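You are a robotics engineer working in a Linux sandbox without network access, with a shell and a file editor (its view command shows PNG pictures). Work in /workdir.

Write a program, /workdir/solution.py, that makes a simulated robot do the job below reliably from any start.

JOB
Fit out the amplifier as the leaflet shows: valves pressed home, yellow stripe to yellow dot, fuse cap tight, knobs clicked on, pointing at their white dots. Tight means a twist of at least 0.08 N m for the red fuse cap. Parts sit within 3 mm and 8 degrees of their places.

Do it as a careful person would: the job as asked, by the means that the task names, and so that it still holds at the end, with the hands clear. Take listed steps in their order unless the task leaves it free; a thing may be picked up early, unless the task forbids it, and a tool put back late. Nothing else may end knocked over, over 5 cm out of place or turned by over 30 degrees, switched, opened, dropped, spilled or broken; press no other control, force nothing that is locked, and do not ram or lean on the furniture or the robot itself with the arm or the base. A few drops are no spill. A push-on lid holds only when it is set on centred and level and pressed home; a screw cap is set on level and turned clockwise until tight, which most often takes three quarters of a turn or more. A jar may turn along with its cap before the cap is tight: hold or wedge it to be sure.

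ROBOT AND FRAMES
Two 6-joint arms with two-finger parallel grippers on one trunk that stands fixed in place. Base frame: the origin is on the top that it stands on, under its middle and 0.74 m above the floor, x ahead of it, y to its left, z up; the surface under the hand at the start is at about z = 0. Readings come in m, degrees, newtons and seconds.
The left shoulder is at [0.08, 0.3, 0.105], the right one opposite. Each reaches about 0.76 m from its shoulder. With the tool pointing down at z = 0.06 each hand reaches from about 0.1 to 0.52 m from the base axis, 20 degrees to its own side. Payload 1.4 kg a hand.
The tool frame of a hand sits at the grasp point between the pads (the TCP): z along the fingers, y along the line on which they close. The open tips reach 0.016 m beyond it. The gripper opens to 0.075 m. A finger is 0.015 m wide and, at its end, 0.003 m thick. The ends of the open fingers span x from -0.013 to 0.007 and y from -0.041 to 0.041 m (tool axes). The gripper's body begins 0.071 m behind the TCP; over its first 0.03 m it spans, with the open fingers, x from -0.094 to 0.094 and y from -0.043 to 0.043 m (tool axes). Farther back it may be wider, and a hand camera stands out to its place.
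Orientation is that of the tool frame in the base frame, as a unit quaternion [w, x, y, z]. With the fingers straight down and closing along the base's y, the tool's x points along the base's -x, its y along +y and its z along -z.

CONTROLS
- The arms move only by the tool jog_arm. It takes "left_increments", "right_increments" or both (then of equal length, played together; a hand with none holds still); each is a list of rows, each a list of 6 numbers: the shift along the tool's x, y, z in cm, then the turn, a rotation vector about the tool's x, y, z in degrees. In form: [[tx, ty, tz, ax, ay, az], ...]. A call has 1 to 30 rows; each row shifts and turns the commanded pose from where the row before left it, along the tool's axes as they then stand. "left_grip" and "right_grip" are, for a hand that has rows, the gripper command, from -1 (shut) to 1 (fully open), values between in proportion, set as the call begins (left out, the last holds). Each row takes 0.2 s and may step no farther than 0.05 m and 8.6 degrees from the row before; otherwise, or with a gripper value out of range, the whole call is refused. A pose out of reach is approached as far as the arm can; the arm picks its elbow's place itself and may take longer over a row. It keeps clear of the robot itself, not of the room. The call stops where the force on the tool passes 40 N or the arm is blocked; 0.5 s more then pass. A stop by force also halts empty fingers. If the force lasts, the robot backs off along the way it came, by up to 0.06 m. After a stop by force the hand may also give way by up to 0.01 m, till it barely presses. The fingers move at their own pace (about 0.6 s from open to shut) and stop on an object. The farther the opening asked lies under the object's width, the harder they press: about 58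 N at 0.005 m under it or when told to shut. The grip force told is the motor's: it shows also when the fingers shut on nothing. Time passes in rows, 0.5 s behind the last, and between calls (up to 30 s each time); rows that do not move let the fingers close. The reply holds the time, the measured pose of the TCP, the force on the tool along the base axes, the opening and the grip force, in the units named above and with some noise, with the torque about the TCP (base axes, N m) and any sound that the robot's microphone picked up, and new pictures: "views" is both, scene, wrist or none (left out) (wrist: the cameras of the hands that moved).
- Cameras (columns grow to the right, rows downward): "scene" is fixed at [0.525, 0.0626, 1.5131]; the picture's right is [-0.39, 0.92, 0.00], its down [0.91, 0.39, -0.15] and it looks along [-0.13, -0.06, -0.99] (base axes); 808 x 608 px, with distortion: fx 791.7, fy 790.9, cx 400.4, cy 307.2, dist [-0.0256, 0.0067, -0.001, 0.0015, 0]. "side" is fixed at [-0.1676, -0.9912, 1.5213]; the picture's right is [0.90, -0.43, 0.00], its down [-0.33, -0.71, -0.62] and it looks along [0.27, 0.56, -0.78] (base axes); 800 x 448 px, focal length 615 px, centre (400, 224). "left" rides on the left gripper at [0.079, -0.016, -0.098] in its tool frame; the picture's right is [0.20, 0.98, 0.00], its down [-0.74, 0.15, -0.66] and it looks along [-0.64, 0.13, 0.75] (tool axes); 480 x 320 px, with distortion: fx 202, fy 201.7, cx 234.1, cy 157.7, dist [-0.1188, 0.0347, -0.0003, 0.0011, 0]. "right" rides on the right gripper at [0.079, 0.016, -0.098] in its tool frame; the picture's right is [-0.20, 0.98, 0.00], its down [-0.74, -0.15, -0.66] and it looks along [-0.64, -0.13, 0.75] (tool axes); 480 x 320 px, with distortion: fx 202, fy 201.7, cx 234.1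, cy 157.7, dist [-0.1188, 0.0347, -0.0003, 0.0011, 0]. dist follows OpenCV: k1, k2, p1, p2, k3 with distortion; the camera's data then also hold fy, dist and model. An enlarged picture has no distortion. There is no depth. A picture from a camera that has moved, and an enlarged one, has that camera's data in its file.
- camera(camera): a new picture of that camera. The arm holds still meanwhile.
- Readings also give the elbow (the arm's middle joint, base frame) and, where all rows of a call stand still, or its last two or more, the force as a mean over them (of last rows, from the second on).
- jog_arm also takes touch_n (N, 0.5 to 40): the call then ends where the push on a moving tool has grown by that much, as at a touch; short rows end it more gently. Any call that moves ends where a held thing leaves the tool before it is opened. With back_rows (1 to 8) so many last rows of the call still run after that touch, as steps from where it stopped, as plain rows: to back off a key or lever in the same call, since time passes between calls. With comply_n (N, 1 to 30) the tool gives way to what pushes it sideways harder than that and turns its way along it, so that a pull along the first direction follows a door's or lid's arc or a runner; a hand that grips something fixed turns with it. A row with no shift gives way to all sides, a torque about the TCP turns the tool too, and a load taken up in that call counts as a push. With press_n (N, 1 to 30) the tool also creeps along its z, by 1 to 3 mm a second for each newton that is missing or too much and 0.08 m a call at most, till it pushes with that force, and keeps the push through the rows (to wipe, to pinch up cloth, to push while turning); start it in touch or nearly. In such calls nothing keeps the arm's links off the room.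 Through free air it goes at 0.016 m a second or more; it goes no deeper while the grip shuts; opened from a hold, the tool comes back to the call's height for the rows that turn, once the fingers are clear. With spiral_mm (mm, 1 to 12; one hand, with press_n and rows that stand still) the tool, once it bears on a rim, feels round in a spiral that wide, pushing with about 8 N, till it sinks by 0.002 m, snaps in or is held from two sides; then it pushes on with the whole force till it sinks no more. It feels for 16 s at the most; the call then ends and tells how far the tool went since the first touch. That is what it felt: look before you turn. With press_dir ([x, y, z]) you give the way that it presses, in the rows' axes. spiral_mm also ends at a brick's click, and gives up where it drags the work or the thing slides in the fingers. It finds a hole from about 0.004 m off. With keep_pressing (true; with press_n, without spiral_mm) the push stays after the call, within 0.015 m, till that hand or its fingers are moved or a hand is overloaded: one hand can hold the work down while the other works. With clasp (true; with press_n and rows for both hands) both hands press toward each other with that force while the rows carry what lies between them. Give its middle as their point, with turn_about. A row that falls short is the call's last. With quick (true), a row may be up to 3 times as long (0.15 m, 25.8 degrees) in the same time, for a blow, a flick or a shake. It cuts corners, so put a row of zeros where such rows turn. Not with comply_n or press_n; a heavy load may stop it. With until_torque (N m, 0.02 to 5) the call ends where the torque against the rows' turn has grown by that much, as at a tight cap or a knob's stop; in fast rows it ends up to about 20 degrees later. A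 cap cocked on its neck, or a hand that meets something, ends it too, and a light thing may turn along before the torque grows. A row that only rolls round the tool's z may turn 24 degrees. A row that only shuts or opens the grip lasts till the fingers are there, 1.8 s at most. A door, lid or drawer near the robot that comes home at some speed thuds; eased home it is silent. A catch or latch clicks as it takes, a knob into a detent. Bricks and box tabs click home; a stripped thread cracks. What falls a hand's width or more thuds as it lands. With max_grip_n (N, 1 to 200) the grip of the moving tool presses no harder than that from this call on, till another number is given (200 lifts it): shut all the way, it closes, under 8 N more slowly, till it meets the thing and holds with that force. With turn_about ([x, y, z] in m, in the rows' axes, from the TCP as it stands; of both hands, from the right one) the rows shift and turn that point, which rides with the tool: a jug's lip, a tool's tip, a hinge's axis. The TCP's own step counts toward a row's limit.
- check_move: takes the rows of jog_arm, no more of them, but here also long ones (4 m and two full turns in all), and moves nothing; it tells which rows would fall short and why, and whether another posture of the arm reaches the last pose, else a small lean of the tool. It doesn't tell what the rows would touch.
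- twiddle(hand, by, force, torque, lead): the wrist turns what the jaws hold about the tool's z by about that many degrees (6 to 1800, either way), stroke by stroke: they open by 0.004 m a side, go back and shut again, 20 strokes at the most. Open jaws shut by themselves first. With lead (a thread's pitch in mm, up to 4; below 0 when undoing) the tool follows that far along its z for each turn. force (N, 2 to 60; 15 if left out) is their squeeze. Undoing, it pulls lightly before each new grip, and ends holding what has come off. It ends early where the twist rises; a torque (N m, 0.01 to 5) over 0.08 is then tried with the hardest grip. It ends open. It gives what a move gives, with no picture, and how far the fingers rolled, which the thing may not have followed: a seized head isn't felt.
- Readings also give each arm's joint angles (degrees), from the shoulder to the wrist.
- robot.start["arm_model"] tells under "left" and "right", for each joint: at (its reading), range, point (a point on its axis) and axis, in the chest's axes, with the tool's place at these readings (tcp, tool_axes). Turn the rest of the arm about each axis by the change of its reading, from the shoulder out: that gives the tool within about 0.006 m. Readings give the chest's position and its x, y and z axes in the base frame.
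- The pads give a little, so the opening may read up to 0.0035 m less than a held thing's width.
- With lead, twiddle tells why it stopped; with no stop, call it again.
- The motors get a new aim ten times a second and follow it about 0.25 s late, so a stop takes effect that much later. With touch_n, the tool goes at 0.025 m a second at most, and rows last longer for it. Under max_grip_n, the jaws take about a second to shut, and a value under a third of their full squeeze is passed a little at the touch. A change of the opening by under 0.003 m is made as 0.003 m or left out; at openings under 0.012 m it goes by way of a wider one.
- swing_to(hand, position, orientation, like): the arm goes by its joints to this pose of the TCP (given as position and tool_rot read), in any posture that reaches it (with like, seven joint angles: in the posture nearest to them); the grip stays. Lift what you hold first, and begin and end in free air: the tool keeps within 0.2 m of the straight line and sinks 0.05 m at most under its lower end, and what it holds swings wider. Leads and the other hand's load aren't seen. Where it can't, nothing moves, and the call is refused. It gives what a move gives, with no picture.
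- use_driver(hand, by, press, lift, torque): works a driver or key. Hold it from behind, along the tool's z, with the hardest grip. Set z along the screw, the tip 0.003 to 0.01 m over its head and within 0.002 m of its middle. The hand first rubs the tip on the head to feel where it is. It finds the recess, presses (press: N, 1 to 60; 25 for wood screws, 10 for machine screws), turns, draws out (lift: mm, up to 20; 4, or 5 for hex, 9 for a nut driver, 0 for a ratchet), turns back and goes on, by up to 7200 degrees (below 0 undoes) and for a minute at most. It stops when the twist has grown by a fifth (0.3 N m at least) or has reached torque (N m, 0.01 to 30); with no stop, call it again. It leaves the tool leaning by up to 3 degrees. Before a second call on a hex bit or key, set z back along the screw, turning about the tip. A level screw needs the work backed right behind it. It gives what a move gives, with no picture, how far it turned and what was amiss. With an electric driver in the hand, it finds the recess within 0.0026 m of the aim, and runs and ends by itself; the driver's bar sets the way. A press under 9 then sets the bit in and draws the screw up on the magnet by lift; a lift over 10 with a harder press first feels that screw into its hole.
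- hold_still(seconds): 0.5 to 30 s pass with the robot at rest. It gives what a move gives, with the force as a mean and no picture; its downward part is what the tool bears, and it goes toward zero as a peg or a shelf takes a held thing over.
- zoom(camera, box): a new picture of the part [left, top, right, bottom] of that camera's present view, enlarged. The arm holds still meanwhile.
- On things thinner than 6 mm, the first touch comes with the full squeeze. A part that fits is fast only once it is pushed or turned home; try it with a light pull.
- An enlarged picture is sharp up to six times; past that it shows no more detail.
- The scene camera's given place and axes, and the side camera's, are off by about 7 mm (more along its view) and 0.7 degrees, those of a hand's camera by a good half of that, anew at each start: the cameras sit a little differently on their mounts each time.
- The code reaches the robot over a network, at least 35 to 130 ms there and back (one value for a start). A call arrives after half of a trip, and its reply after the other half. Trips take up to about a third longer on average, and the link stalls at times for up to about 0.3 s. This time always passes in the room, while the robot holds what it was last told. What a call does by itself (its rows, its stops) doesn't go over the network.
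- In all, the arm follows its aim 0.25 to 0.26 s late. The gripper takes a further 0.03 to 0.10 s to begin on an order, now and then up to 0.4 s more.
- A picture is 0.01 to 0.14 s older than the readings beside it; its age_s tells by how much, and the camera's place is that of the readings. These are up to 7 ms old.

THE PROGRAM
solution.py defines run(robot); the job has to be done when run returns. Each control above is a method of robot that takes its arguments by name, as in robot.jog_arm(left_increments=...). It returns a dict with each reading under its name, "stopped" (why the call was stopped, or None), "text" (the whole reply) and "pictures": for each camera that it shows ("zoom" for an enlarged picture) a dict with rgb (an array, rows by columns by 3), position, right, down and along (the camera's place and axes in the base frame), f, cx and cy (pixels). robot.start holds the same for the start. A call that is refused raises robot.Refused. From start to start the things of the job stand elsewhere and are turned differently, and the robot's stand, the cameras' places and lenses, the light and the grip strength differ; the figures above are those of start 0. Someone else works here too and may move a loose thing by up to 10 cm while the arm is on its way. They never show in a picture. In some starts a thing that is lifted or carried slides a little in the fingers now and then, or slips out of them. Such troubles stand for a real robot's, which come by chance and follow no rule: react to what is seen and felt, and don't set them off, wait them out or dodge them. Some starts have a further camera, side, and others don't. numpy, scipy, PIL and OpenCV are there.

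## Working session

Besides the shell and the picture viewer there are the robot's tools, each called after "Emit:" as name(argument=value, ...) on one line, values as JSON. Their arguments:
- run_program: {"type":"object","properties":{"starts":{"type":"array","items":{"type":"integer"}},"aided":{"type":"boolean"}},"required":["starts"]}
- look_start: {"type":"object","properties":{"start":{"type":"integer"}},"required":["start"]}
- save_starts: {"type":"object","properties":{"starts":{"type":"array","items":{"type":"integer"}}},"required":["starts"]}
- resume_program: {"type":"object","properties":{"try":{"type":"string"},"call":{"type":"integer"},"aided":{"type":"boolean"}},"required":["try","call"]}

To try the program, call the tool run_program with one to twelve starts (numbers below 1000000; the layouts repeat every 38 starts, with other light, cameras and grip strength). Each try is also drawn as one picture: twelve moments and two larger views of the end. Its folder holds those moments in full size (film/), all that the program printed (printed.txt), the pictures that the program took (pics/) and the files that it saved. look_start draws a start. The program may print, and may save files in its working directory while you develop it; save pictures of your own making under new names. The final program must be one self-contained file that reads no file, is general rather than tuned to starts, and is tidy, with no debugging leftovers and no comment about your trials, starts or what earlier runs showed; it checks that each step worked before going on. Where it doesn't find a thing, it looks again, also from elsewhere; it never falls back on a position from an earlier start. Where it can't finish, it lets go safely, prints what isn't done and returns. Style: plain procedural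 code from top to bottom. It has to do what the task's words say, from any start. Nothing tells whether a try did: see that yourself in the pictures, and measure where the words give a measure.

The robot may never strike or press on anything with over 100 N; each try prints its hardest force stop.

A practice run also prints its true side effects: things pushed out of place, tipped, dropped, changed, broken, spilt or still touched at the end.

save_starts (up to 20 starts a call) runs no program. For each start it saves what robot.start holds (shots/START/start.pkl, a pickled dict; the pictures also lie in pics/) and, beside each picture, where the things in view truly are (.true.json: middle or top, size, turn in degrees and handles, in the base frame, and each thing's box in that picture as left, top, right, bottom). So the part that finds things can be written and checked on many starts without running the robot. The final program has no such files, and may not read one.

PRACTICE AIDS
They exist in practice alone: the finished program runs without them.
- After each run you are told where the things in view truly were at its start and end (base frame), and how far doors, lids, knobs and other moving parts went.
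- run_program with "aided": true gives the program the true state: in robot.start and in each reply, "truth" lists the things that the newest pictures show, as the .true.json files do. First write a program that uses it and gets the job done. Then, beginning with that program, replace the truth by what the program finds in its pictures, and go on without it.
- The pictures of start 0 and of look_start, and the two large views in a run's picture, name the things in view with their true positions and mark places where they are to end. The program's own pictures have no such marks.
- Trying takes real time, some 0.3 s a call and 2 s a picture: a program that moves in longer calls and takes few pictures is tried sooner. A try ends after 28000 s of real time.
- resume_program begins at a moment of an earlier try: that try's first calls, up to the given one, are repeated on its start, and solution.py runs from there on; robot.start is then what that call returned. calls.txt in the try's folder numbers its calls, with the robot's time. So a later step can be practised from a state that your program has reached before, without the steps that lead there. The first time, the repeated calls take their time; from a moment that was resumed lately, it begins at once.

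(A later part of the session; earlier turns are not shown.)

View /workdir/view/a.png

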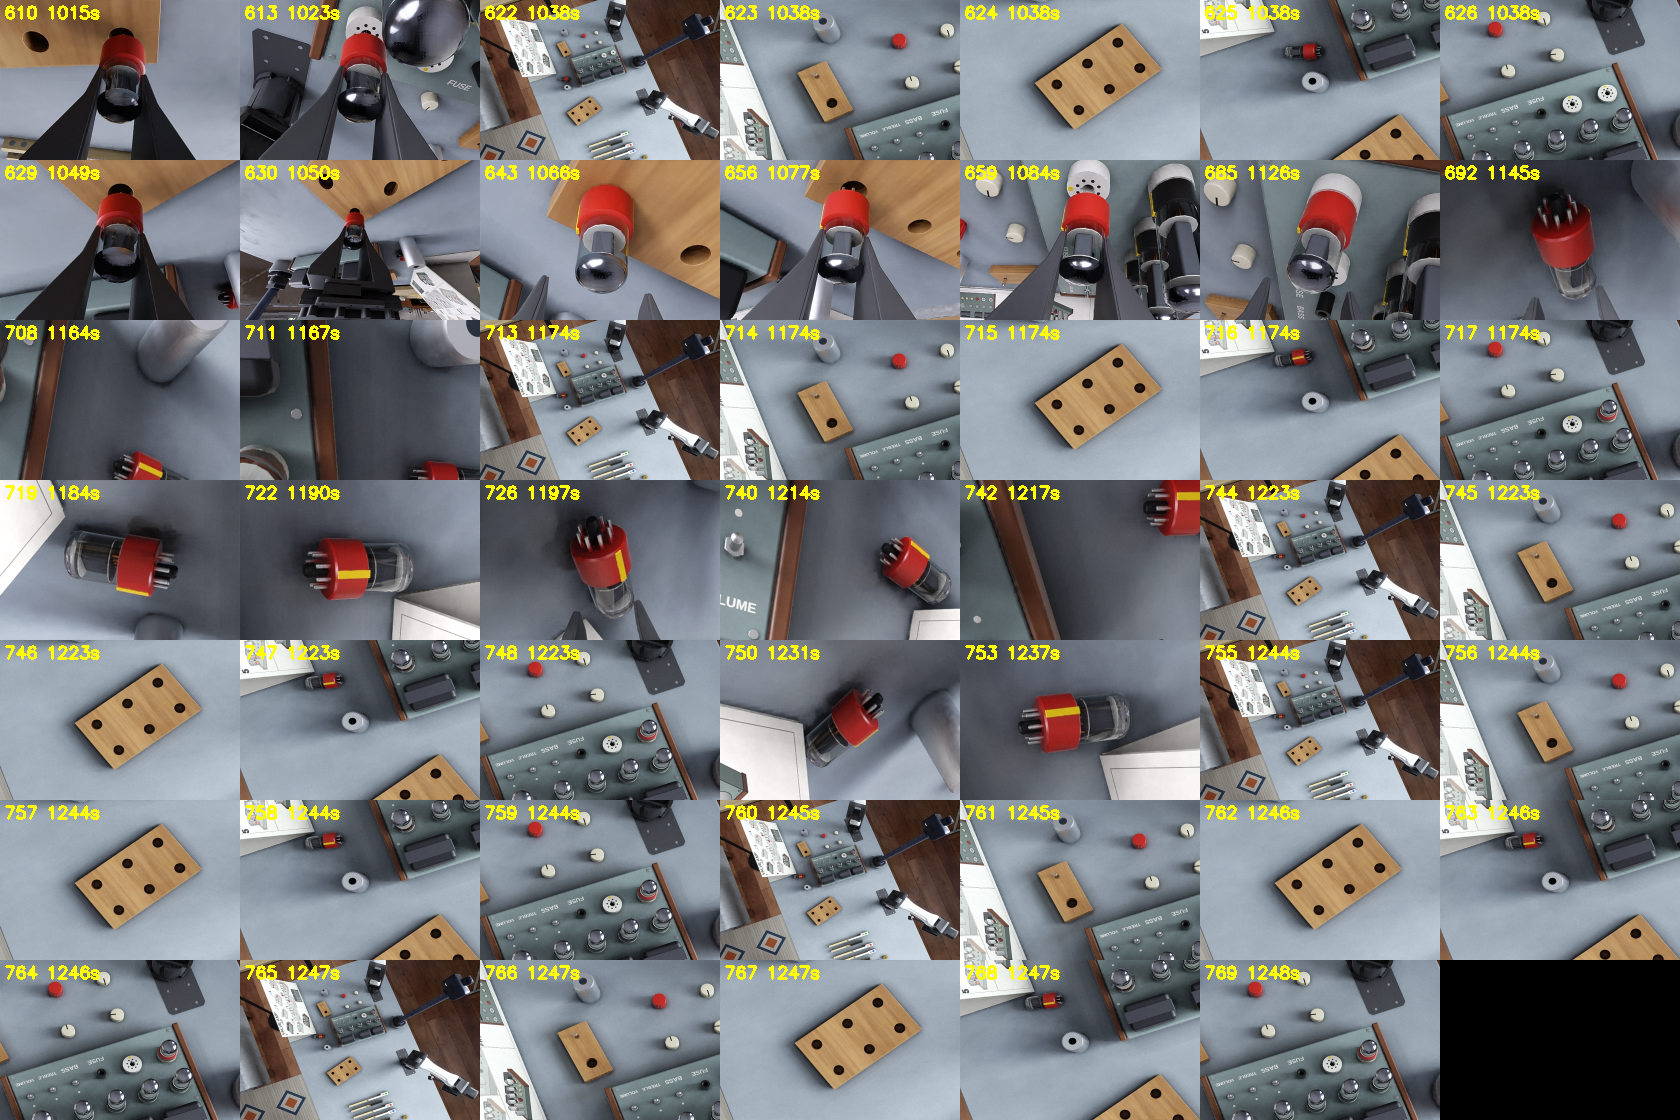

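```bash
cd /workdir; cat src/b_world.py src/c_motion.py | grep -v '# dev$'
```

```text
# ---------------------------------------------------------------- shapes

# The chassis frame has x along the long side and y toward the transformers.
PLATE, SOCKET_TOP, HOLDER_TOP, SHAFT_TOP = 52 * MM, 66 * MM, 74 * MM, 68 * MM
SOCKETS = np.array([[x, y, SOCKET_TOP / MM] for x, y in
                    ((-124, 6), (-66, 6), (-8, 6), (50, 6), (118, 6), (-124, -58), (-60, -58))]) * MM
HOLDER = np.array([-4 * MM, -58 * MM, HOLDER_TOP])
SHAFTS = np.array([[x, -58, SHAFT_TOP / MM] for x in (44, 85, 126)]) * MM
YELLOW_DOTS = SOCKETS - [0, 13.5 * MM, 0]
WHITE_DOTS = np.array([[x, -39 * MM, PLATE] for x in SHAFTS[:, 0]])
LEAD, THREAD = 1.5 * MM, 4.5 * MM  # how far the fuse cap goes down in one turn, and in all
KEY_PLAY = 13 * DEG  # how far a valve can turn either way in its socket
BLOCK_TOP = 18 * MM
HOLES = {"large block": lattice((-33, 33), (-70, 0, 70), [18]) * MM, "small block": np.array([[-27, 0, 18]]) * MM}
FUSE_HOLE = np.array([33, 0, 18]) * MM
CELL, CLUTTER_TOP = 2 * MM, 26 * MM


def box(x, y, z, rounding=0.0):
    """A solid from its spans in mm; `rounding` rounds its upright edges."""
    spans = np.array([x, y, z]) * MM
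    return spans.mean(1), (spans[:, 1] - spans[:, 0]) / 2, rounding * MM


def rod(radius, bottom, top, x=0.0, y=0.0):
    return box((x - radius, x + radius), (y - radius, y + radius), (bottom, top), radius)


SOLIDS = {
    "tall": [rod(16, 0, 22), rod(14.5, 22, 91), rod(10, -13, 0)],
    "short": [rod(16, 0, 22), rod(14, 22, 58), rod(10, -13, 0)],
    "fat": [rod(16, 0, 102), rod(19.5, 32, 80), rod(22, 44, 70), rod(10, -13, 0)],
    "can": [rod(19.5, 0, 79)],
    "fuse": [rod(3, 0, 32)],
    "cap": [rod(13, 0, 26)],
    "knob": [rod(12, 0, 18)],
    "large block": [box((-60, 60), (-100, 100), (0, 18))],
    "small block": [box((-56, 56), (-28, 28), (0, 18))],
    "chassis": ([box((-164, 164), (-112, 112), (0, PLATE / MM + 2)), rod(8, 0, HOLDER_TOP / MM, *HOLDER[:2] / MM)]
                + [box(x, (50, 105), (0, 104), 5) for x in ((-144, -72), (-56, 16), (54, 143))]
                + [rod(17, 0, z, x, y) for x, y, z in SOCKETS / MM]
                + [rod(3, 0, z, x, y) for x, y, z in SHAFTS / MM]),
    "leaflet": [box((-220, 220), (-10, 305), (-120, 8))],
    "clutter": [box((0, 760), (0, 1600), (0, CLUTTER_TOP / MM))],
    "mast": [rod(58, 0, 80), rod(42, 0, 900)],
    "pedestal": [rod(36, -105, 35), box((-37, 37), (-100, 100), (-105, -101))],
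    "base": [box((-36, 36), (-100, 100), (-105, -38), 30)],  # the robot keeps its hand clear of this
    "upper arm": [box((-32, 32), (-42, 42), (-32, 300), 15)],
    "forearm": [box((-35, 40), (-40, 40), (-35, 90), 10), box((0, 215), (-34, 34), (25, 92), 10)],
    "hand": [box((-150, 110), (-70, 70), (-280, 20), 30)],
}
CORNERS = {kind: np.concatenate([centre + half * lattice((-1, 1), (-1, 1), (-1, 1)) for centre, half, _ in solids])
           for kind, solids in SOLIDS.items()}


def thing(kind, pose, **more):
    """A thing on the table: `checked` from close by, `home` once it is fitted.

    Its stripe or pointer lies toward +x; that `mark` is unseen (so guessed), rough or exact.
    """
    return SimpleNamespace(kind=kind, pose=pose, checked=False, mark="unseen", home=False, drags=0, **more)


def stand_in(item, **changes):
    """A copy of a thing to try changes on."""
    return SimpleNamespace(**{"stands_for": item, **vars(item), **changes})


def solid_distance(solids, points):
    """Signed distance of points from a set of solids."""
    nearest = np.inf
    for centre, half, rounding in solids:
        x, y, z = (np.abs(points[..., k] - centre[k]) - half[k] for k in range(3))
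        x, y = x + rounding, y + rounding
        flat = np.hypot(np.maximum(x, 0), np.maximum(y, 0)) + np.minimum(np.maximum(x, y), 0) - rounding
        solid = np.hypot(np.maximum(flat, 0), np.maximum(z, 0)) + np.minimum(np.maximum(flat, z), 0)
        nearest = np.minimum(nearest, solid)
    return nearest


def clutter_distance(item, points):
    """Distance of points from the things that are no part of the job, as mapped on the table."""
    cells = np.clip(np.rint(points[:, :2] / CELL).astype(int), 0, np.array(item.map.shape) - 1)
    flat, z = item.map[cells[:, 0], cells[:, 1]], points[:, 2] - CLUTTER_TOP
    return np.hypot(np.maximum(flat, 0), np.maximum(z, 0)) + np.minimum(np.maximum(flat, z), 0)


def corners(item):
    return carry(item.pose, CORNERS[item.kind])


def gap(points, radii, things, table, enough=0.05):
    """Least gap between each set of balls (n, m, 3) and the things or the table, if not enough."""
    flat, size = points.reshape(-1, 3), np.broadcast_to(radii, points.shape[:-1]).ravel()
    low, high = np.ascontiguousarray(flat.T) - size - enough, np.ascontiguousarray(flat.T) + size + enough
    least, most, nearest = low.min(1, initial=9), high.max(1, initial=-9), flat[:, 2] - table
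    for item in things:
        hull = corners(item)
        start, end = hull.min(0), hull.max(0)
        if (start < most).all() and (end > least).all():
            near = np.flatnonzero((low[2] < end[2]) & (low[0] < end[0]) & (high[0] > start[0])
                                  & (low[1] < end[1]) & (high[1] > start[1]))
            local = carry(inverse(item.pose), flat[near])
            found = (clutter_distance(item, local) if item.kind == "clutter"
                     else solid_distance(SOLIDS[item.kind], local))
            nearest[near] = np.minimum(nearest[near], found)
    return (nearest - size).reshape(points.shape[:-1]).min(-1, initial=enough)


def finger_back(z):
    """The x of a finger's slanting edge at this z, both in mm in the tool frame."""
    return np.interp(z, (-52, -36, -10, 16), (-93, -55, -30, -6))


def finger_balls(opening):
    """Rows of x, y, z and radius that outline the fingers in the tool frame."""
    rows = []
    for z in (16.5, 11, 5, -2, -10, -18, -26, -35, -44, -53):
        radius = np.interp(z, (-43, -25, -10, 16), (10, 6, 3, 1.5))
        front, back = 6.5 - radius, finger_back(z) + radius
        for x in np.linspace(front, back, int((front - back) / (4 + 1.2 * radius)) + 2):
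            rows += [(x, side * (opening / MM / 2 + radius), z, radius) for side in (-1, 1)]
    return np.array(rows) * MM


def body_balls(hand):
    """Balls that outline the rest of the gripper and its camera."""
    rows = [(x, y, -72, 14) for x in (-82, -57, -32, -6) for y in (-32, -11, 11, 32)]
    rows += [(-44, 0, z, 32) for z in (-105, -135, -165)] + [(-80, 0, -96, 18)]
    rows += [(x, -SIDE[hand] * x / 5, -117 + x / 10, 8) for x in (0, 15, 30, 45, 60)]
    return np.array(rows + [(87, -18 * SIDE[hand], -108, 21)]) * MM


def part_balls(kind):
    """Balls that outline a round part in its own frame."""
    rows = []
    for centre, half, radius in SOLIDS[kind]:
        rim = min(radius, 5 * MM)
        for z in np.linspace(rim - half[2], half[2] - rim, int(half[2] / (8 * MM)) + 2) + centre[2]:
            rows += [(*(radius - rim) * np.array([np.cos(a), np.sin(a)]), z, rim) for a in np.arange(8) * np.pi / 4]
    return np.array(rows)


ARM_BALLS = {1: [(0, 0, 150, 42), (0, 0, 205, 45), (0, 0, 264, 55)],
             2: [(0, 0, 50, 52), (50, 0, 60, 42), (95, 0, 60, 38), (140, 0, 60, 38), (185, 0, 60, 40),
                 (245, 0, 60, 48)],
             3: [(37, 0, 0, 38), (74, 0, 0, 36), (74, 0, 42, 36), (74, 0, 80, 38)]}


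def arm_things(hand, joints):
    frames = true_frames(hand, joints)
    return [thing("upper arm", frames[1]), thing("forearm", frames[2]), thing("hand", frames[6])]


def fixed_things():
    """The robot's mast and the pedestals of its arms."""
    origin = np.mean([arm.errors[2, :3] for arm in S.arm.values()], 0) * [1, 1, 0]
    return [thing("mast", shift(origin))] + [thing("pedestal", shift(origin + shoulder(hand))) for hand in SIDE]


def own_gap(hand, joints, balls):
    """Room between what rides on the tool and the rest of its arm, both as they are and as the robot reckons them."""
    balls, true, read = np.vstack([balls, body_balls(hand)]), true_frames(hand, joints), link_frames(hand, joints)
    upper, fore, read_upper, base = (
        (solid_distance(SOLIDS[kind], carry(inverse(frame) @ tools, balls[:, :3])) - balls[:, 3]).min(-1)
        for kind, frame, tools in (("upper arm", true[1], true[6]), ("forearm", true[2], true[6]),
                                   ("upper arm", read[1], read[6]), ("base", shift(shoulder(hand)), read[6])))
    ahead = (inverse(read[0]) @ read[4])[..., 0, 3] - 0.06  # near the first joint's axis the posture may flip
    room = np.min([upper - 2 * MM, read_upper - 12 * MM, base - 12 * MM, ahead / 2], 0)
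    return np.where(fore > 8 * MM, room, -1.0)


def clearance(hand, joints, balls, things, enough=0.05):
    """Least gap between an arm and the things or the robot itself, at each row of joint readings.

    `balls` is what rides on the tool besides the gripper's body: fingers and load.
    """
    if len(joints) > 500:
        return in_batches(lambda some: clearance(hand, some, balls, things, enough), joints, 500)
    frames = true_frames(hand, joints)
    groups = [(6, np.vstack([balls, body_balls(hand)]))] + [(k, np.array(rows) * MM) for k, rows in ARM_BALLS.items()]
    points = np.concatenate([carry(frames[k], rows[:, :3]) for k, rows in groups], -2)
    radii = np.concatenate([rows[:, 3] for _, rows in groups])
    return np.minimum(own_gap(hand, joints, balls), gap(points, radii, things + fixed_things(), 0.0, enough))


# ---------------------------------------------------------------- moving

HEADROOM = 0.13  # all loose things are lower than this
LEEWAY = np.array([0.8, 1.2, 1.2, 2.5, 2.5, 2.5]) * DEG  # how far an aim may lead a joint in free air


def read_pose(reply, hand):
    pose = shift(reply[hand + "_position"])
    pose[:3, :3] = Rotation.from_quat(reply[hand + "_tool_rot"], scalar_first=True).as_matrix()
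    return pose


def take_in(reply):
    for hand, arm in S.arm.items():
        arm.joints = nominal_joints(hand, read_pose(reply, hand))[0]
        arm.opening = reply[hand + "_grip_width"]
    S.reply, S.clicked = reply, S.clicked or "snap" in str(reply.get("heard"))


def tool(hand):
    return tool_at(hand, S.arm[hand].joints)


def subdivided(start, end, step):
    """Joint rows from just after `start` to `end`, none farther apart than `step`."""
    return np.linspace(start, end, int(np.abs(end - start).max() / step) + 2)[1:]


def row_poses(hand, start, end, pace):
    """Nominal tool poses, one per row, along a straight line in joint space."""
    poses = link_frames(hand, np.vstack([start, subdivided(start, end, 0.25 * DEG)]))[6]
    steps = to_vector(inverse(poses[:-1]) @ poses[1:])
    effort = np.maximum(length(steps[:, :3]) / 0.04, length(steps[:, 3:]) / (7.5 * DEG))
    effort = np.r_[0, np.cumsum(np.maximum(effort, np.abs(end - start).max() / len(steps) / (9 * DEG)))] / pace
    shares = np.interp(np.linspace(0, effort[-1], int(effort[-1]) + 2)[1:], effort, np.linspace(0, 1, len(effort)))
    return list(link_frames(hand, start + shares[:, None] * (end - start))[6])


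def send(hand, aims, pace=1.0, **options):
    """Lead the commanded joints through these aims; a repeated aim makes a pause."""
    arm = S.arm[hand]
    poses = [link_frames(hand, arm.aim)[6]]
    for start, end in zip([arm.aim] + list(aims), aims):
        poses += row_poses(hand, start, end, pace)
    poses = np.array(poses)
    rows = (to_vector(inverse(poses[:-1]) @ poses[1:]) * np.repeat([100, 1 / DEG], 3)).tolist()
    arm.aim = np.array(aims[-1])
    for first in range(0, len(rows), 30):
        take_in(S.robot.jog_arm(**{hand + "_increments": rows[first:first + 30]}, **options))
        reason = S.reply["stopped"] or next((told for key, told in S.reply.items() if "out of reach" in key), None)
        if reason:
            command(hand, arm.joints)
            raise Setback(f"the {hand} arm stopped: {reason}")


def command(hand, joints):
    """State the joints' aim outright; rows only add to it, and their small errors add up."""
    pose, S.arm[hand].aim = link_frames(hand, joints)[6], joints
    try:
        take_in(S.robot.swing_to(hand=hand, position=pose[:3, 3].tolist(), like=S.reply[hand + "_joint angles"],
                                 orientation=Rotation.from_matrix(pose[:3, :3]).as_quat(scalar_first=True).tolist()))
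    except S.robot.Refused:
        take_in(S.robot.hold_still(seconds=0.5))


def set_jaws(hand, opening, force=200):
    arm = S.arm[hand]
    arm.asked = opening
    send(hand, [arm.aim], **{hand + "_grip": float(np.clip(opening / 0.0375 - 1, -1, 1))}, max_grip_n=force)


def load_balls(hand):
    """Balls for the fingers as they stand and for what they hold."""
    arm = S.arm[hand]
    balls = finger_balls(max(arm.opening, arm.asked))
    if arm.held:
        load = part_balls(arm.held.kind)
        balls = np.vstack([balls, np.c_[carry(arm.hold, load[:, :3]), load[:, 3]]])
    return balls


def obstacles(hand, *spared):
    spared = spared + tuple(arm.held for arm in S.arm.values())
    things = [item for item in S.things if not any(item is other for other in spared)]
    return things + arm_things(OTHER[hand], S.arm[OTHER[hand]].joints)


def lowest(hand, joints, balls):
    """Height of the lowest point of the hand and its load."""
    balls, tools = np.vstack([balls, body_balls(hand)]), tool_at(hand, joints)
    return (tools[..., 2, :3] @ balls[:, :3].T - balls[:, 3]).min(-1) + tools[..., 2, 3]


def plan_path(hand, start, end, margin, climb):
    """Joint waypoints that keep a margin to everything, by growing trees from both ends.

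    Away from its ends the path climbs (metres per radian) over whatever may stand about unseen.
    """
    balls, things = load_balls(hand), obstacles(hand)
    ends = np.array([start, end])
    at_ends, low_ends = clearance(hand, ends, balls, things) - 2 * MM, lowest(hand, ends, balls) - 2 * MM
    weights = np.array([1.0, 1.0, 0.8, 0.5, 0.4, 0.3])

    def free_part(a, b):
        rows = subdivided(a * weights, b * weights, 1.2 * DEG) / weights
        from_ends = length((rows[:, None] - ends) * weights)
        needed = np.minimum(margin, (at_ends + 0.05 * from_ends).min(1))
        height = np.minimum(HEADROOM, (low_ends + climb * from_ends).min(1))
        blocked = np.flatnonzero((clearance(hand, rows, balls, things) < needed) | (lowest(hand, rows, balls) < height))
        return rows[:max(blocked[0] - 1, 0)] if len(blocked) else rows, not len(blocked)

    def grow(tree, target):
        parent = length((np.array([node for node, _ in tree]) - target) * weights).argmin()
        rows, reached = free_part(tree[parent][0], target)
        if len(rows):
            tree.append((rows[-1], parent))
        return len(rows) > 0, reached

    def branch(tree):
        nodes, index = [], len(tree) - 1
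        while index is not None:
            node, index = tree[index]
            nodes.append(node)
        return nodes

    if free_part(start, end)[1]:
        return [end]
    trees = [(start, None)], [(end, None)]
    for attempt in range(500):
        one, other = trees[attempt % 2], trees[1 - attempt % 2]
        spread = min(8 + attempt / 2, 60) * DEG
        target = one[0][0] + S.random.uniform(0, 0.6) * (other[0][0] - one[0][0]) + S.random.normal(0, spread, 6)
        target = np.clip(target, LOW + 4 * DEG, HIGH - 4 * DEG)
        target[2] = max(target[2], -60 * DEG)
        if grow(one, target)[0] and grow(other, one[-1][0])[1]:
            break
    else:
        return None
    path = branch(trees[0])[::-1] + branch(trees[1])[1:]
    for _ in range(30):
        i, j = np.sort(S.random.uniform(0, len(path) - 1, 2))
        a, b = (path[int(k)] + k % 1 * (path[int(k) + 1] - path[int(k)]) for k in (i, j))
        if int(i) < int(j) and free_part(a, b)[1]:
            path = path[:int(i) + 1] + [a, b] + path[int(j) + 1:]
    kept = [0]
    while kept[-1] < len(path) - 1:
        kept.append(next(k for k in range(len(path) - 1, kept[-1], -1)
                         if k == kept[-1] + 1 or free_part(path[kept[-1]], path[k])[1]))
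    return [path[k] for k in kept[1:]]


def travel(hand, joints):
    """Go to these joint readings round whatever is in the way."""
    arm = S.arm[hand]
    for margin, climb in ((0.03, 0.2), (0.02, 0.05), (0.01, 0.0)):
        path = plan_path(hand, arm.aim, joints, margin, climb)
        if path:
            arm.refuge = None
            send(hand, np.repeat(path, 2, axis=0))
            if np.abs(arm.aim - arm.joints).max() > 0.8 * DEG:
                command(hand, joints)
            arm.refuge = tool(hand)  # where to draw back to after a setback
            return
    raise Setback(f"no free path for the {hand} arm")


def parked(hand, swing=125):
    return np.array([swing * SIDE[hand], -15, 10, 75, 0, 0]) * DEG


def park(hand, swing=125):
    if np.abs(S.arm[hand].aim - parked(hand, swing)).max() > DEG:
        travel(hand, parked(hand, swing))


def between(start, end, step=0.012):
    """Poses along a straight line from just after `start` to `end`."""
    change = to_vector(inverse(start) @ end)
    count = int(max(length(change[:3]) / step, length(change[3:]) / (4 * DEG))) + 2
    return start @ from_vector(np.linspace(0, 1, count)[1:, None] * change)


def nearest_joints(hand, pose):
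    """Joint readings for a pose; where it is just out of reach, the fingertips keep to it and the tool leans."""
    joints, room = joints_for(hand, pose)
    if room > 0.5 * DEG:
        return joints
    low, high = np.maximum(LOW + DEG, [-9, -9, -64 * DEG, -9, -9, -9]), HIGH - DEG

    def misfit(trial):
        change = to_vector(shift(-FINGERTIP) @ inverse(pose) @ tool_at(hand, trial) @ shift(FINGERTIP))
        return change / np.repeat([1.5 * MM, 10 * DEG], 3)

    fit = least_squares(misfit, np.clip(joints, low + 0.01, high - 0.01), bounds=(low, high))
    if length(fit.fun) > 1:
        raise Setback(f"a pose is out of the {hand} arm's reach")
    return fit.x


def glide(hand, pose):
    """Move the tool along a straight line."""
    arm = S.arm[hand]
    joints = [nearest_joints(hand, step) for step in between(tool(hand), pose)]
    send(hand, joints + np.clip(arm.aim - arm.joints, -0.5 * DEG, 0.5 * DEG), 0.3)


def steer(hand, pose, point, tolerance=0.7 * MM):
    """Correct the tool's pose till a point on it is in place, the height counting less; returns what is left."""
    arm, wanted = S.arm[hand], nearest_joints(hand, pose)
    for corrections in range(7):
        miss = length((carry(tool(hand), point) - carry(pose, point)) * [1, 1, 0.5])
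        if miss < tolerance or corrections == 6:
            return miss
        send(hand, [wanted + np.clip(arm.aim - wanted + 0.8 * (wanted - arm.joints), -LEEWAY, LEEWAY)])


def bearing(hand, pose, point, force):
    """The joint aim with which the tool, held up at this pose, presses down at a point with a force."""
    joints = joints_for(hand, pose)[0]
    return joints + joint_torques(true_frames(hand, joints), carry(pose, point), -force * UP) / STIFFNESS
```

```bash
cd /workdir; ls tools dev; cat tools/dry.py | head -70; sed -n '/^def map_clutter/,/^def [a-ln-z]/p' src/f_finding.py; cat src/y_setup.py; cat tools/build.sh
```

```text
dev:
_res.py
_x.py
cal.py
cap1.py
close.py
drop.py
fall.py
full.py
harness.py
ins1.py
ins2.py
ins3.py
ins4.py
ins5.py
prep.py
prims.py
surv2.py
track.py
x1.py
x2.py
x3.py
x4.py
x5.py
x6.py

tools:
ba1.py
brief.sh
build.sh
cal1.py
cal2.py
cal3.py
crops.py
dims.py
dry.py
ed.py
fallen.py
final.py
hist.py
holdset.py
k0.py
lay.py
leaf.py
leaf2.py
lg.sh
lib.py
lint.py
mock.py
odd.py
ov.py
par.sh
res.sh
scores.py
selfcol.py
selfcol2.py
spins.py
summ.py
surv.py
t_block.py
t_cal_paths.py
t_calpts.py
t_cand.py
t_chassis.py
t_clut.py
t_crop.py
t_dims.py
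t_dome.py
t_fallen.py
t_find.py
t_grasp.py
t_guess.py
t_mem.py
t_park.py
t_plan.py
t_reach.py
t_score.py
t_slide.py
t_spin.py
t_src.py
t_why.py
top.py
v1.py
v2.py
v3.py
zs.py
# dry run of work() on the kinematic mock with vision stubbed:  dry.py start
import sys
exec(open('/workdir/tools/lib.py').read());exec(open('/workdir/tools/mock.py').read());exec(open('/workdir/tools/surv.py').read())
i=int(sys.argv[1]);d=glob.glob(f'/workdir/runs/024_start{i}/ck_cal.pkl')[0];vars(S).update(pickle.load(open(d,'rb')))
S.things=pickle.load(open(f'/workdir/data/things{i}.pkl','rb'));S.chassis=S.things[0];S.clicked=False;S.shunned=[];S.ghosts=[];S.calls=0;S.truth=None
S.tight=False;S.strayed=set();S.last_seen=np.zeros(3)
for it in S.things:it.home=it.checked=False;it.drags=0;it.mark="unseen";it.true=np.random.uniform(0,7)
os.makedirs('/tmp/dry',exist_ok=True);os.chdir('/tmp/dry');exec(open('/workdir/dev/harness.py').read());checkpoint=lambda n:0
for a in S.arm.values():a.aim=a.joints;a.refuge=None
m=Mock(S.reply);S.robot=Counted(m);t0=time.time()
fit_outline=lambda it,*a:(it.pose,.9+.01*(it.kind==getattr(it,'stands_for',it).kind));colour_match=lambda *a:1.
def measure_spin(it,v):
    sq=1 if it.kind=='knob' else (it.pose@turn(2,it.true))[:3,0]@unit(v.pose[:3,3]-carry(it.pose@turn(2,it.true),[.016,0,.011]));it.profile=round(sq,2)
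    if sq>.28 or (sq>.05 and it.mark=='unseen'):it.pose=it.pose@turn(2,it.true);it.true=0;it.mark='exact' if sq>.28 else 'rough'
    return sq>.05
inspect0=inspect
def inspect(it,*a):
    b=it.pose@turn(2,it.true);inspect0(it,*a);it.true=heading(inverse(it.pose)@b)
shut0=shut;refute=lambda it:0
def shut(hand,kind,width):  # kind = item
    try:shut0(hand,kind,width)
    except Setback:S.shunned=[]
    m.w[hand]=S.arm[hand].opening=width
tap0=tap
def tap(hand,pose,depth,force,first=()):
    tap0(hand,pose,depth,force,first)
    if sys._getframe(1).f_code.co_name=='feel_height':send(hand,[aim_for(hand,lifted(pose,-.001))])
twist0=twist;tw=[0]
def twist(hand,poses):
    tw[0]+=10*len(poses);return twist0(hand,poses)+[0,.3*(tw[0]>1080)]
guarded(work);print('robot time',round(m.t),'calls',m.n,'cpu',round(time.time()-t0))
def map_clutter(view):
    """Map what stands on the table besides the job's own things."""
    origin = shift([0, -0.8, 0])
    shape = np.rint(2 * SOLIDS["clutter"][0][1][:2] / CELL).astype(int)
    cells = carry(origin, lattice(np.arange(shape[0]), np.arange(shape[1]), [0]) * CELL)
    taken = np.all([coloured(view, "table", cells + z * UP) < 0.5 for z in (0.006, 0.018)], 0)
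    known = solid_things() + fixed_things()
    for z in (0.002, 0.018):
        taken[taken] = in_batches(lambda some: (gap(toward_eye(view, some), 0.0, known, -1.0, 0.01) > 4 * MM)
                                  & in_sight(view, some), cells[taken] + z * UP)
    taken = ndimage.binary_closing(ndimage.binary_opening(taken.reshape(shape), np.ones((3, 3))), np.ones((19, 19)))
    distance = (ndimage.distance_transform_edt(~taken) - ndimage.distance_transform_edt(taken)) * CELL
    S.things = solid_things() + [thing("clutter", origin, map=distance)]


def stripe_profile(item, view, spins):


# ---------------------------------------------------------------- the job

PATIENCE = 7  # setbacks with one part before giving up; finding none of its kind counts double
TROUBLES = Setback, ValueError  # a fit to a picture that shows nothing of use may fail with the latter


def report(news):
    print(f"{S.reply['t']:.0f} s: {news}")


def set_up(robot):
    S.robot, S.things, S.shunned, S.ghosts, S.random = robot, [], [], [], np.random.default_rng(0)
    S.lens, S.clicked, S.tight, S.strayed = robot.start["pictures"], False, False, set()
    S.scene_pose = stated_pose(S.lens["scene"])
    S.arm = {hand: SimpleNamespace(errors=USUAL_ERRORS.copy(), sightings=[], held=None, asked=0.075, refuge=None,
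                                   mount=inverse(read_pose(robot.start, hand))
                                   @ stated_pose(robot.start["pictures"][hand])) for hand in SIDE}
    take_in(robot.start)
    for arm in S.arm.values():
        arm.aim = arm.joints


def stand_clear(hand):
    """Lift the hand from among the parts at the start and swing it out of the way."""
    aim = S.arm[hand].aim
    pose, swing = link_frames(hand, aim)[6], turn(2, aim[0])
    aims = []
    for part in np.linspace(0.2, 1, 5):
        raised = swing @ turn(1, -35 * DEG * part) @ inverse(swing) @ pose
        raised[:3, 3] = pose[:3, 3] + 0.13 * part * UP
        aims.append(nominal_joints(hand, raised)[0])
    send(hand, aims + [np.r_[aim[0], parked(hand)[1:]], parked(hand), parked(hand)])


def find_chassis():
    """Fix the frame: find the chassis and the leaflet, and locate the scene camera against the chassis."""
    for swing in (125, 90, 60):
        view = look("scene")
        rough, _ = socket_pattern(view, shift([0.4, 0, 0]), 0.4, np.arange(0, 360, 2) * DEG)
        close = look("scene", corners(thing("chassis", rough)))
        pose = chassis_from(close, rough, 0.03)
        located = pose is not None and locate_camera(close, pose, (0.01, 0.7 * DEG))
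        if located:
            S.chassis, S.scene_pose, view.pose = thing("chassis", pose), located[0], located[0]
            S.things, S.last_seen = [S.chassis, thing("leaflet", find_leaflet(view))], pose[:3, 3]
            return
        for hand in SIDE:
            park(hand, swing - 30)
    raise Setback("the amplifier is not to be seen")
#!/bin/sh
# build.sh [dev script]: concatenate the modules (plus harness and a dev main) into solution.py; without one, drop the "# dev" lines
cd /workdir
if [ -n "$1" ]; then cat src/[a-z]_*.py dev/harness.py dev/$1.py > solution.py; else cat src/[a-z]_*.py | grep -v '# dev$' > solution.py; fi
python3 -m py_compile solution.py && wc -l solution.py
```

```bash
cd /workdir; ls -d runs/*_start75 runs/*_start37 runs/*_start78 runs/*_start40 2>/dev/null; for d in runs/*_start75; do ls $d | head -40 | tr '\n' ' '; echo; grep -E "===|SETBACK|drag" $d/log.txt | cut -c1-200; done; cat dev/harness.py dev/full.py dev/_res.py; cat tools/res.sh; cat tools/t_why.py
```

```text
runs/024_start40
runs/040_start40
runs/044_start40
runs/044_start75
runs/045_start78
calls.txt ck_260.pkl ck_278.pkl ck_67.pkl dropped.pkl film film.png log.txt pics printed.txt scan_86.pkl solution.py v 
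[240] SETBACK the knob is not where it was
[245] SETBACK the knob is not where it was


# ======== development harness (not in the final program)
import pickle, time, traceback, os, glob, re
np.set_printoptions(precision=1, suppress=True, linewidth=200)
LOG = open('log.txt', 'w')
PEAK = [200]
def log(*a):
    rss = __import__('resource').getrusage(0).ru_maxrss >> 10
    if rss > PEAK[0] + 40: PEAK[0] = rss; print('[%d] RSS %d before %s' % (getattr(S, 'calls', 0), rss, a[0]), file=LOG)
    print(re.sub(r'np\.float\d+|np\.', '', ' '.join(['[%d]' % getattr(S, 'calls', 0)] + [('%.2f' % x if isinstance(x, (float, np.floating)) else str(x)) for x in a])), file=LOG, flush=True)
WALL = {}; LIMIT = 3000
class Counted:
    def __init__(self, robot):
        self.robot, self.start, self.Refused = robot, robot.start, robot.Refused
    def __getattr__(self, name):
        def call(**k):
            S.calls += 1
            if S.reply['t'] > LIMIT if hasattr(S, 'reply') else 0: raise RuntimeError('time limit')
            t0 = time.time(); r = getattr(self.robot, name)(**k)
            w = WALL.setdefault(name, [0, 0]); w[0] += 1; w[1] += time.time() - t0
            if r.get('truth'):
                S.truth = r['truth']
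                for t in S.truth:
                    if 'chassis' in t['name']: S.true_chassis = t
            if r.get('stopped') or r.get('heard') not in (None, 'snap'): log('  !!', name, r.get('stopped'), r.get('heard'))
            return r
        return call
def checkpoint(name):
    pickle.dump({k: v for k, v in vars(S).items() if k != 'robot'}, open(f'ck_{S.calls}.pkl', 'wb'))
def restore(robot, path):
    vars(S).update(pickle.load(open('/workdir/' + path, 'rb')))
    S.robot = Counted(robot); S.strayed = getattr(S, "strayed", set())
TRUE_NAME = {'tall':'tall v','fat':'fat v','short':'short v','can':'screen','knob':'knob','cap':'fuse cap','large block':'large','small block':'small','fuse':'cartr'}
def snap(it, view):
    w = SimpleNamespace(**vars(view)); w.rgb = view.rgb.astype(np.uint8); w.colours = {}
    os.makedirs('v', exist_ok=True)
    pickle.dump((w, it.kind, it.pose, [(o.kind, o.pose) for o in solid_things(it) if length(o.pose[:3, 3] - it.pose[:3, 3]) > .008 or o.kind != it.kind], getattr(S, 'truth', None)), open('v/%d.pkl' % S.calls, 'wb'))
def versus(it, view=None):
    if view: snap(it, view)
    if not getattr(S, 'truth', None) or not hasattr(S, 'true_chassis'): return ''
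    c = S.true_chassis; F = S.chassis.pose @ inverse(shift([*c['centre'][:2], 0]) @ turn(2, c['yaw'] * DEG))
    mine = carry(it.pose, [0, 0, (HEIGHT[it.kind] - .013 * (it.kind in VALVES)) / 2])
    T = [t for t in S.truth if TRUE_NAME[it.kind] in t['name']]
    if not T: return '| no truth'
    t = min(T, key=lambda t: length(carry(F, np.array(t['centre'])) - mine))
    s = '| err %s lean %.0f/%.0f' % ((mine - carry(F, np.array(t['centre']))) * 1000, lean(it.pose) / DEG, t['tilt'])
    if it.kind in MARKED and lean(it.pose) < .2: s += ' spin %.0f' % (wrap(heading(it.pose) - heading(F) - (t['yaw'] + (90 if it.kind == 'knob' else -90)) * DEG) / DEG)
    return s
def keep(name, o):
    pickle.dump(o, open(name + '.pkl', 'wb'))
PATIENCE = 4
def work(kinds=PARTS):
    try:
        for kind, seat in seats():
            if kind in kinds:
                fit_part(kind, S.chassis.pose @ seat)
    except Setback as e: print('GAVE UP', e); log('GAVE UP', e)
    for hand in SIDE: withdraw(hand)
def begin(robot):
    S.calls = 0; set_up(Counted(robot)); S.truth = robot.start.get('truth')
    for t in S.truth or []:
        if 'chassis' in t['name']: S.true_chassis = t
def guarded(f):
    t0 = time.process_time()
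    try: f()
    except Exception:
        log(traceback.format_exc()); print(traceback.format_exc()[-300:])
    checkpoint('end'); log('END t', S.reply['t'], 'cpu', time.process_time() - t0, 'rss', __import__('resource').getrusage(0).ru_maxrss >> 10, {k: (n, round(w)) for k, (n, w) in WALL.items()})
def keep_views(name, views, item=None):
    if views:
        keep('%s_%d' % (name, S.calls), ([SimpleNamespace(**(vars(v) | {'colours': {}})) for v in views], item, S.things, getattr(S, 'truth', None), getattr(S, 'true_chassis', None)))
def run(robot):
    begin(robot)
    guarded(lambda: (prepare(), work()))
def run(robot):
    restore(robot, 'runs/026_start39/ck_155.pkl'); S.truth = robot.start.get('truth') or S.truth
    guarded(lambda: (work()))
#!/bin/sh
# res.sh <run folder> <call> [code]: build a program that goes on from that checkpoint
cd /workdir
cat > dev/_res.py <<EOT
def run(robot):
    restore(robot, 'runs/$1/ck_$2.pkl'); S.truth = robot.start.get('truth') or S.truth
    guarded(lambda: (${3:-work()}))
EOT
tools/build.sh _res
exec(open('/workdir/tools/lib.py').read());exec(open('/workdir/tools/surv.py').read())
def closer(views,item): return max(views[1:],key=lambda v:-np.abs(project(v,middle(item))/v.size-.5).max())
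ims=[]
for i,kind,near in eval(sys.argv[1]):
    T,z=survey_data(i)
    if kind not in HOLES:find(z,HOLES,.3)
    C=candidates(z[0],kind,LEANS.get(kind,[0]));C=[(k,c) for k,c in enumerate(C) if length(middle(c)[:2]-near)<.06];print(i,kind,len(C))
    for k,it in C[:8]:
        v=closer(z,it);a=drawn(v,[it],(),(200,200),.16);o=overlap(it.kind,it.pose,solid_things());s=refit(it,[v],3*MM);s2=refit(it,[v],1.5*MM,1.5*MM);b=drawn(v,[it],(),(200,200),.16)
        cv2.putText(b,'%d %d %d o%d,%d'%(k,s*100,s2*100,o*1000,overlap(it.kind,it.pose,solid_things())*1000),(3,15),0,.5,(255,255,0),2);ims.append(np.vstack([a,b]))
    u=project(z[0],np.r_[near,.02]);c=probes(kind,np.eye(4))[0][0]
    ims.append(np.vstack([cv2.resize(cv2.getRectSubPix(np.uint8(np.dstack([coloured(z[0],c)]*3)*255),(100,100),tuple(map(float,u))),(200,200)) for c in (c,'glassy')]))
    ims+=[ims[0]*0]*(-len(ims)%9)
sheet(ims,9)
```

```bash
cd /workdir; grep -hE "=== drag|dragged" runs/04[2-7]_*/log.txt | cut -c1-200 | head -60; echo; python3 - <<'E'
import glob,re,numpy as np
rows=[]
for f in glob.glob('/workdir/runs/04[2-5]_*/log.txt'):
    kind=None
    for l in open(f):
        m=re.search(r'\] put (\w+)',l)
        if m: kind=m.group(1)
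        m=re.search(r'\] seated ([\d.]+) \[([^\]]*)\]',l)
        if m and kind in('tall','fat','short'):
            rows.append((kind,float(m.group(1)),*map(float,m.group(2).split()),f.split('/')[-2]))
for k in ('tall','fat','short'):
    r=np.array([x[1:8] for x in rows if x[0]==k]);print(k,len(r),'score',np.percentile(r[:,0],[0,5,50]),'dz',np.percentile(r[:,3],[0,2,10,50,90,98,100]),'lat',np.percentile(np.hypot(r[:,1],r[:,2]),[50,90,100]))
print([x for x in rows if abs(x[4])>2.5])
E
grep -h "relaxed" runs/04[2-5]_*/log.txt | awk '{print $3,$4}' | sort | uniq -c
```

```text
[661] === drag short left cost 9.4 at [12.8 30.7  1.1] [ 67.5 -25.    0. ] [-0.5 -0.1 -0.9] 21.00
[673]   dragged [ 67.5 -25.    0. ] [ 79.9 -28.7 -13.9] [-0.5, 1.1, -0.6]
[696] === drag short left cost 4.9 at [15.  29.3  1.6] [47.5 -6.6  0. ] [-0.5 -0.  -0.9] 21.00
[706]   dragged [47.5 -6.6  0. ] [ 58.  -11.1 -13.1] [0.0, 0.4, 0.0]
[731] === drag short left cost 7.2 at [14.9 29.   1.3] [47.8 -4.1  0. ] [-0.5 -0.  -0.9] 21.00
[745]   dragged [47.8 -4.1  0. ] [ 58.    1.9 -11.6] [-0.2, -0.5, 0.5]
[678] === drag short left cost 5.7 at [ 14.  -18.2   1. ] [23.1 42.1  0. ] [ 0.  -0.3 -0.9] 24.00
[693]   dragged [23.1 42.1  0. ] [ 21.7  52.1 -16.8] [0.3, 0.9, -0.6]
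[187] === drag tall left cost 30.6 at [22.3 43.4  0.7] [18.4 15.4  0. ] [ 0. -0. -1.] 24.00
[559] === drag short left cost 11.1 at [28.8 27.1  1.6] [-96.   -2.4   0. ] [-0.4 -0.  -0.9] 21.00
[570]   dragged [-96.   -2.4   0. ] [-80.7  -3.9  -5.6] [1.8, 0.1, 4.1]
[585] === drag short left cost 6.3 at [20.4 26.3  1.3] [-13.7 131.3   0. ] [-0.3 -0.2 -0.9] 21.00
[597]   dragged [-13.7 131.3   0. ] [ -9.8 124.2  -4. ] [0.4, -1.4, 3.9]
[406] === drag fat left cost 1.2 at [58.  24.3  2.3] [21.6 10.4  0. ] [ 0.2  0.1 -1. ] 33.00
[420]   dragged [21.6 10.4  0. ] [ 7.1  8.2 -3.1] [-3.1, -0.4, 6.2]
[427] === drag fat left cost 1.9 at [58.3 25.1  2.3] [23.1 -6.5  0. ] [ 0.1 -0.2 -1. ] 24.00
[439]   dragged [23.1 -6.5  0. ] [  4.8  -2.3 -10.5] [-5.6, 0.3, 4.0]
[445] === drag fat left cost 1.6 at [58.3 24.7  2.2] [23.  -6.7  0. ] [ 0.3  0.3 -0.9] 24.00
[465]   dragged [23.  -6.7  0. ] [ 4.1 -4.2 -4. ] [-3.0, 1.1, 5.4]
[471] === drag fat left cost 1.4 at [58.  24.8  2.4] [23.1  6.6  0. ] [ 0.3  0.3 -0.9] 33.00
[487]   dragged [23.1  6.6  0. ] [ 9.3  6.5 -5.4] [-1.1, -0.1, 5.7]
[493] === drag fat left cost 2.2 at [58.5 25.4  2.3] [20.1 13.2  0. ] [ 0.1 -0.2 -1. ] 33.00
[502]   dragged [20.1 13.2  0. ] [ 6.5  8.7 -8. ] [-2.4, -0.6, 3.9]
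[508] === drag fat left cost 2.3 at [58.5 25.4  2.2] [22.9 -7.   0. ] [ 0.2  0.1 -1. ] 24.00
[521]   dragged [22.9 -7.   0. ] [  8.7  -4.2 -12. ] [-2.0, 0.7, 0.5]
[579] === drag short right cost 1.6 at [ 39.7 -33.8   1.5] [23.8 -3.3  0. ] [ 0.  -0.1 -1. ] 24.00
[597]   dragged [23.8 -3.3  0. ] [22.8 -4.3 -3.2] [-2.3, 1.1, 6.2]
[522] === drag short left cost 1.6 at [23.  35.1  1.5] [-21.8  10.    0. ] [ 0.  -0.1 -1. ] 24.00
[538]   dragged [-21.8  10.    0. ] [-21.5  10.1  -2.3] [0.4, -1.4, 4.2]
[513] === drag short right cost 1.6 at [ 41.7 -11.    1.6] [23.   6.8  0. ] [ 0.  -0.1 -1. ] 24.00
[525]   dragged [23.   6.8  0. ] [24.6  7.5 -3.7] [-2.0, -0.6, 5.2]
[813] === drag short left cost 8.7 at [12.3 31.6  0.7] [ 71.  -12.2   0. ] [-0.6  0.1 -0.8] 21.00
[837] === drag short left cost 9.8 at [12.2 31.1  1.4] [72.  -2.2  0. ] [-0.6  0.2 -0.8] 14.00
[850]   dragged [72.  -2.2  0. ] [ 25.1   1.7 -11.4] [0.0, 0.0, 0.1]
[859] === drag short left cost 9.1 at [13.1 31.3  1.3] [59.8  4.4  0. ] [-0.5 -0.  -0.9] 24.00
[877]   dragged [59.8  4.4  0. ] [ 39.8   5.3 -10.8] [-0.4, 0.4, -0.5]
[903] === drag short left cost 5.0 at [14.5 31.2  1.5] [ 45.9 -14.    0. ] [-0.5 -0.  -0.9] 21.00
[917]   dragged [ 45.9 -14.    0. ] [ 39.6 -14.5 -13.1] [-0.2, -0.4, 0.4]
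[940] === drag short left cost 5.2 at [14.5 30.7  1.6] [47.9  3.7  0. ] [-0.4 -0.3 -0.9] 24.00
[957]   dragged [47.9  3.7  0. ] [ 39.6   0.3 -10.1] [-1.1, -0.1, -0.5]
[980] === drag short left cost 5.2 at [15.7 30.4  1.2] [ 40.6 -25.7   0. ] [-0.4 -0.  -0.9] 21.00
[996]   dragged [ 40.6 -25.7   0. ] [ 42.2 -26.   -3.4] [-1.4, 0.6, 3.7]
[762] === drag can right cost 42.5 at [ 58.5 -57.6   2.3] [ 0.5 24.   0. ] [ 0.3 -0.4 -0.9] 29.25
[1800] === drag can left cost 0.6 at [29.7 60.2  2.3] [-22.5   8.2   0. ] [ 0.  0. -1.] 29.25

tall 133 score [0.43 0.52 0.65] dz [-1.3   -1.1   -0.6    0.5    1.7    2.536  3.7  ] lat [0.70710678 1.20073768 5.3141321 ]
fat 33 score [0.17  0.278 0.53 ] dz [-0.8   -0.352  0.     1.1    2.3    3.06   3.7  ] lat [0.63245553 1.43178211 2.7513633 ]
short 63 score [0.56  0.561 0.71 ] dz [-1.5   -0.476 -0.1    0.8    1.76   2.2    2.5  ] lat [0.63245553 1.30307238 2.1023796 ]
[('tall', 0.58, -0.7, 0.5, 3.7, -0.0, -0.0, -0.0, '042_start56'), ('tall', 0.59, -0.2, 0.3, 2.7, -0.0, -0.0, -0.0, '043_start62'), ('tall', 0.49, -0.1, 0.3, 2.6, -0.0, -0.0, -0.0, '043_start67'), ('fat', 0.48, 0.7, 0.0, 3.7, -0.0, -0.0, -0.0, '043_start63'), ('fat', 0.53, 0.4, -0.3, 2.7, -0.0, -0.0, -0.0, '043_start54')]
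    202 20 False
    115 20 True
      7 25 False
    195 25 True
      3 30 False
      4 30 True
      3 35 False
```

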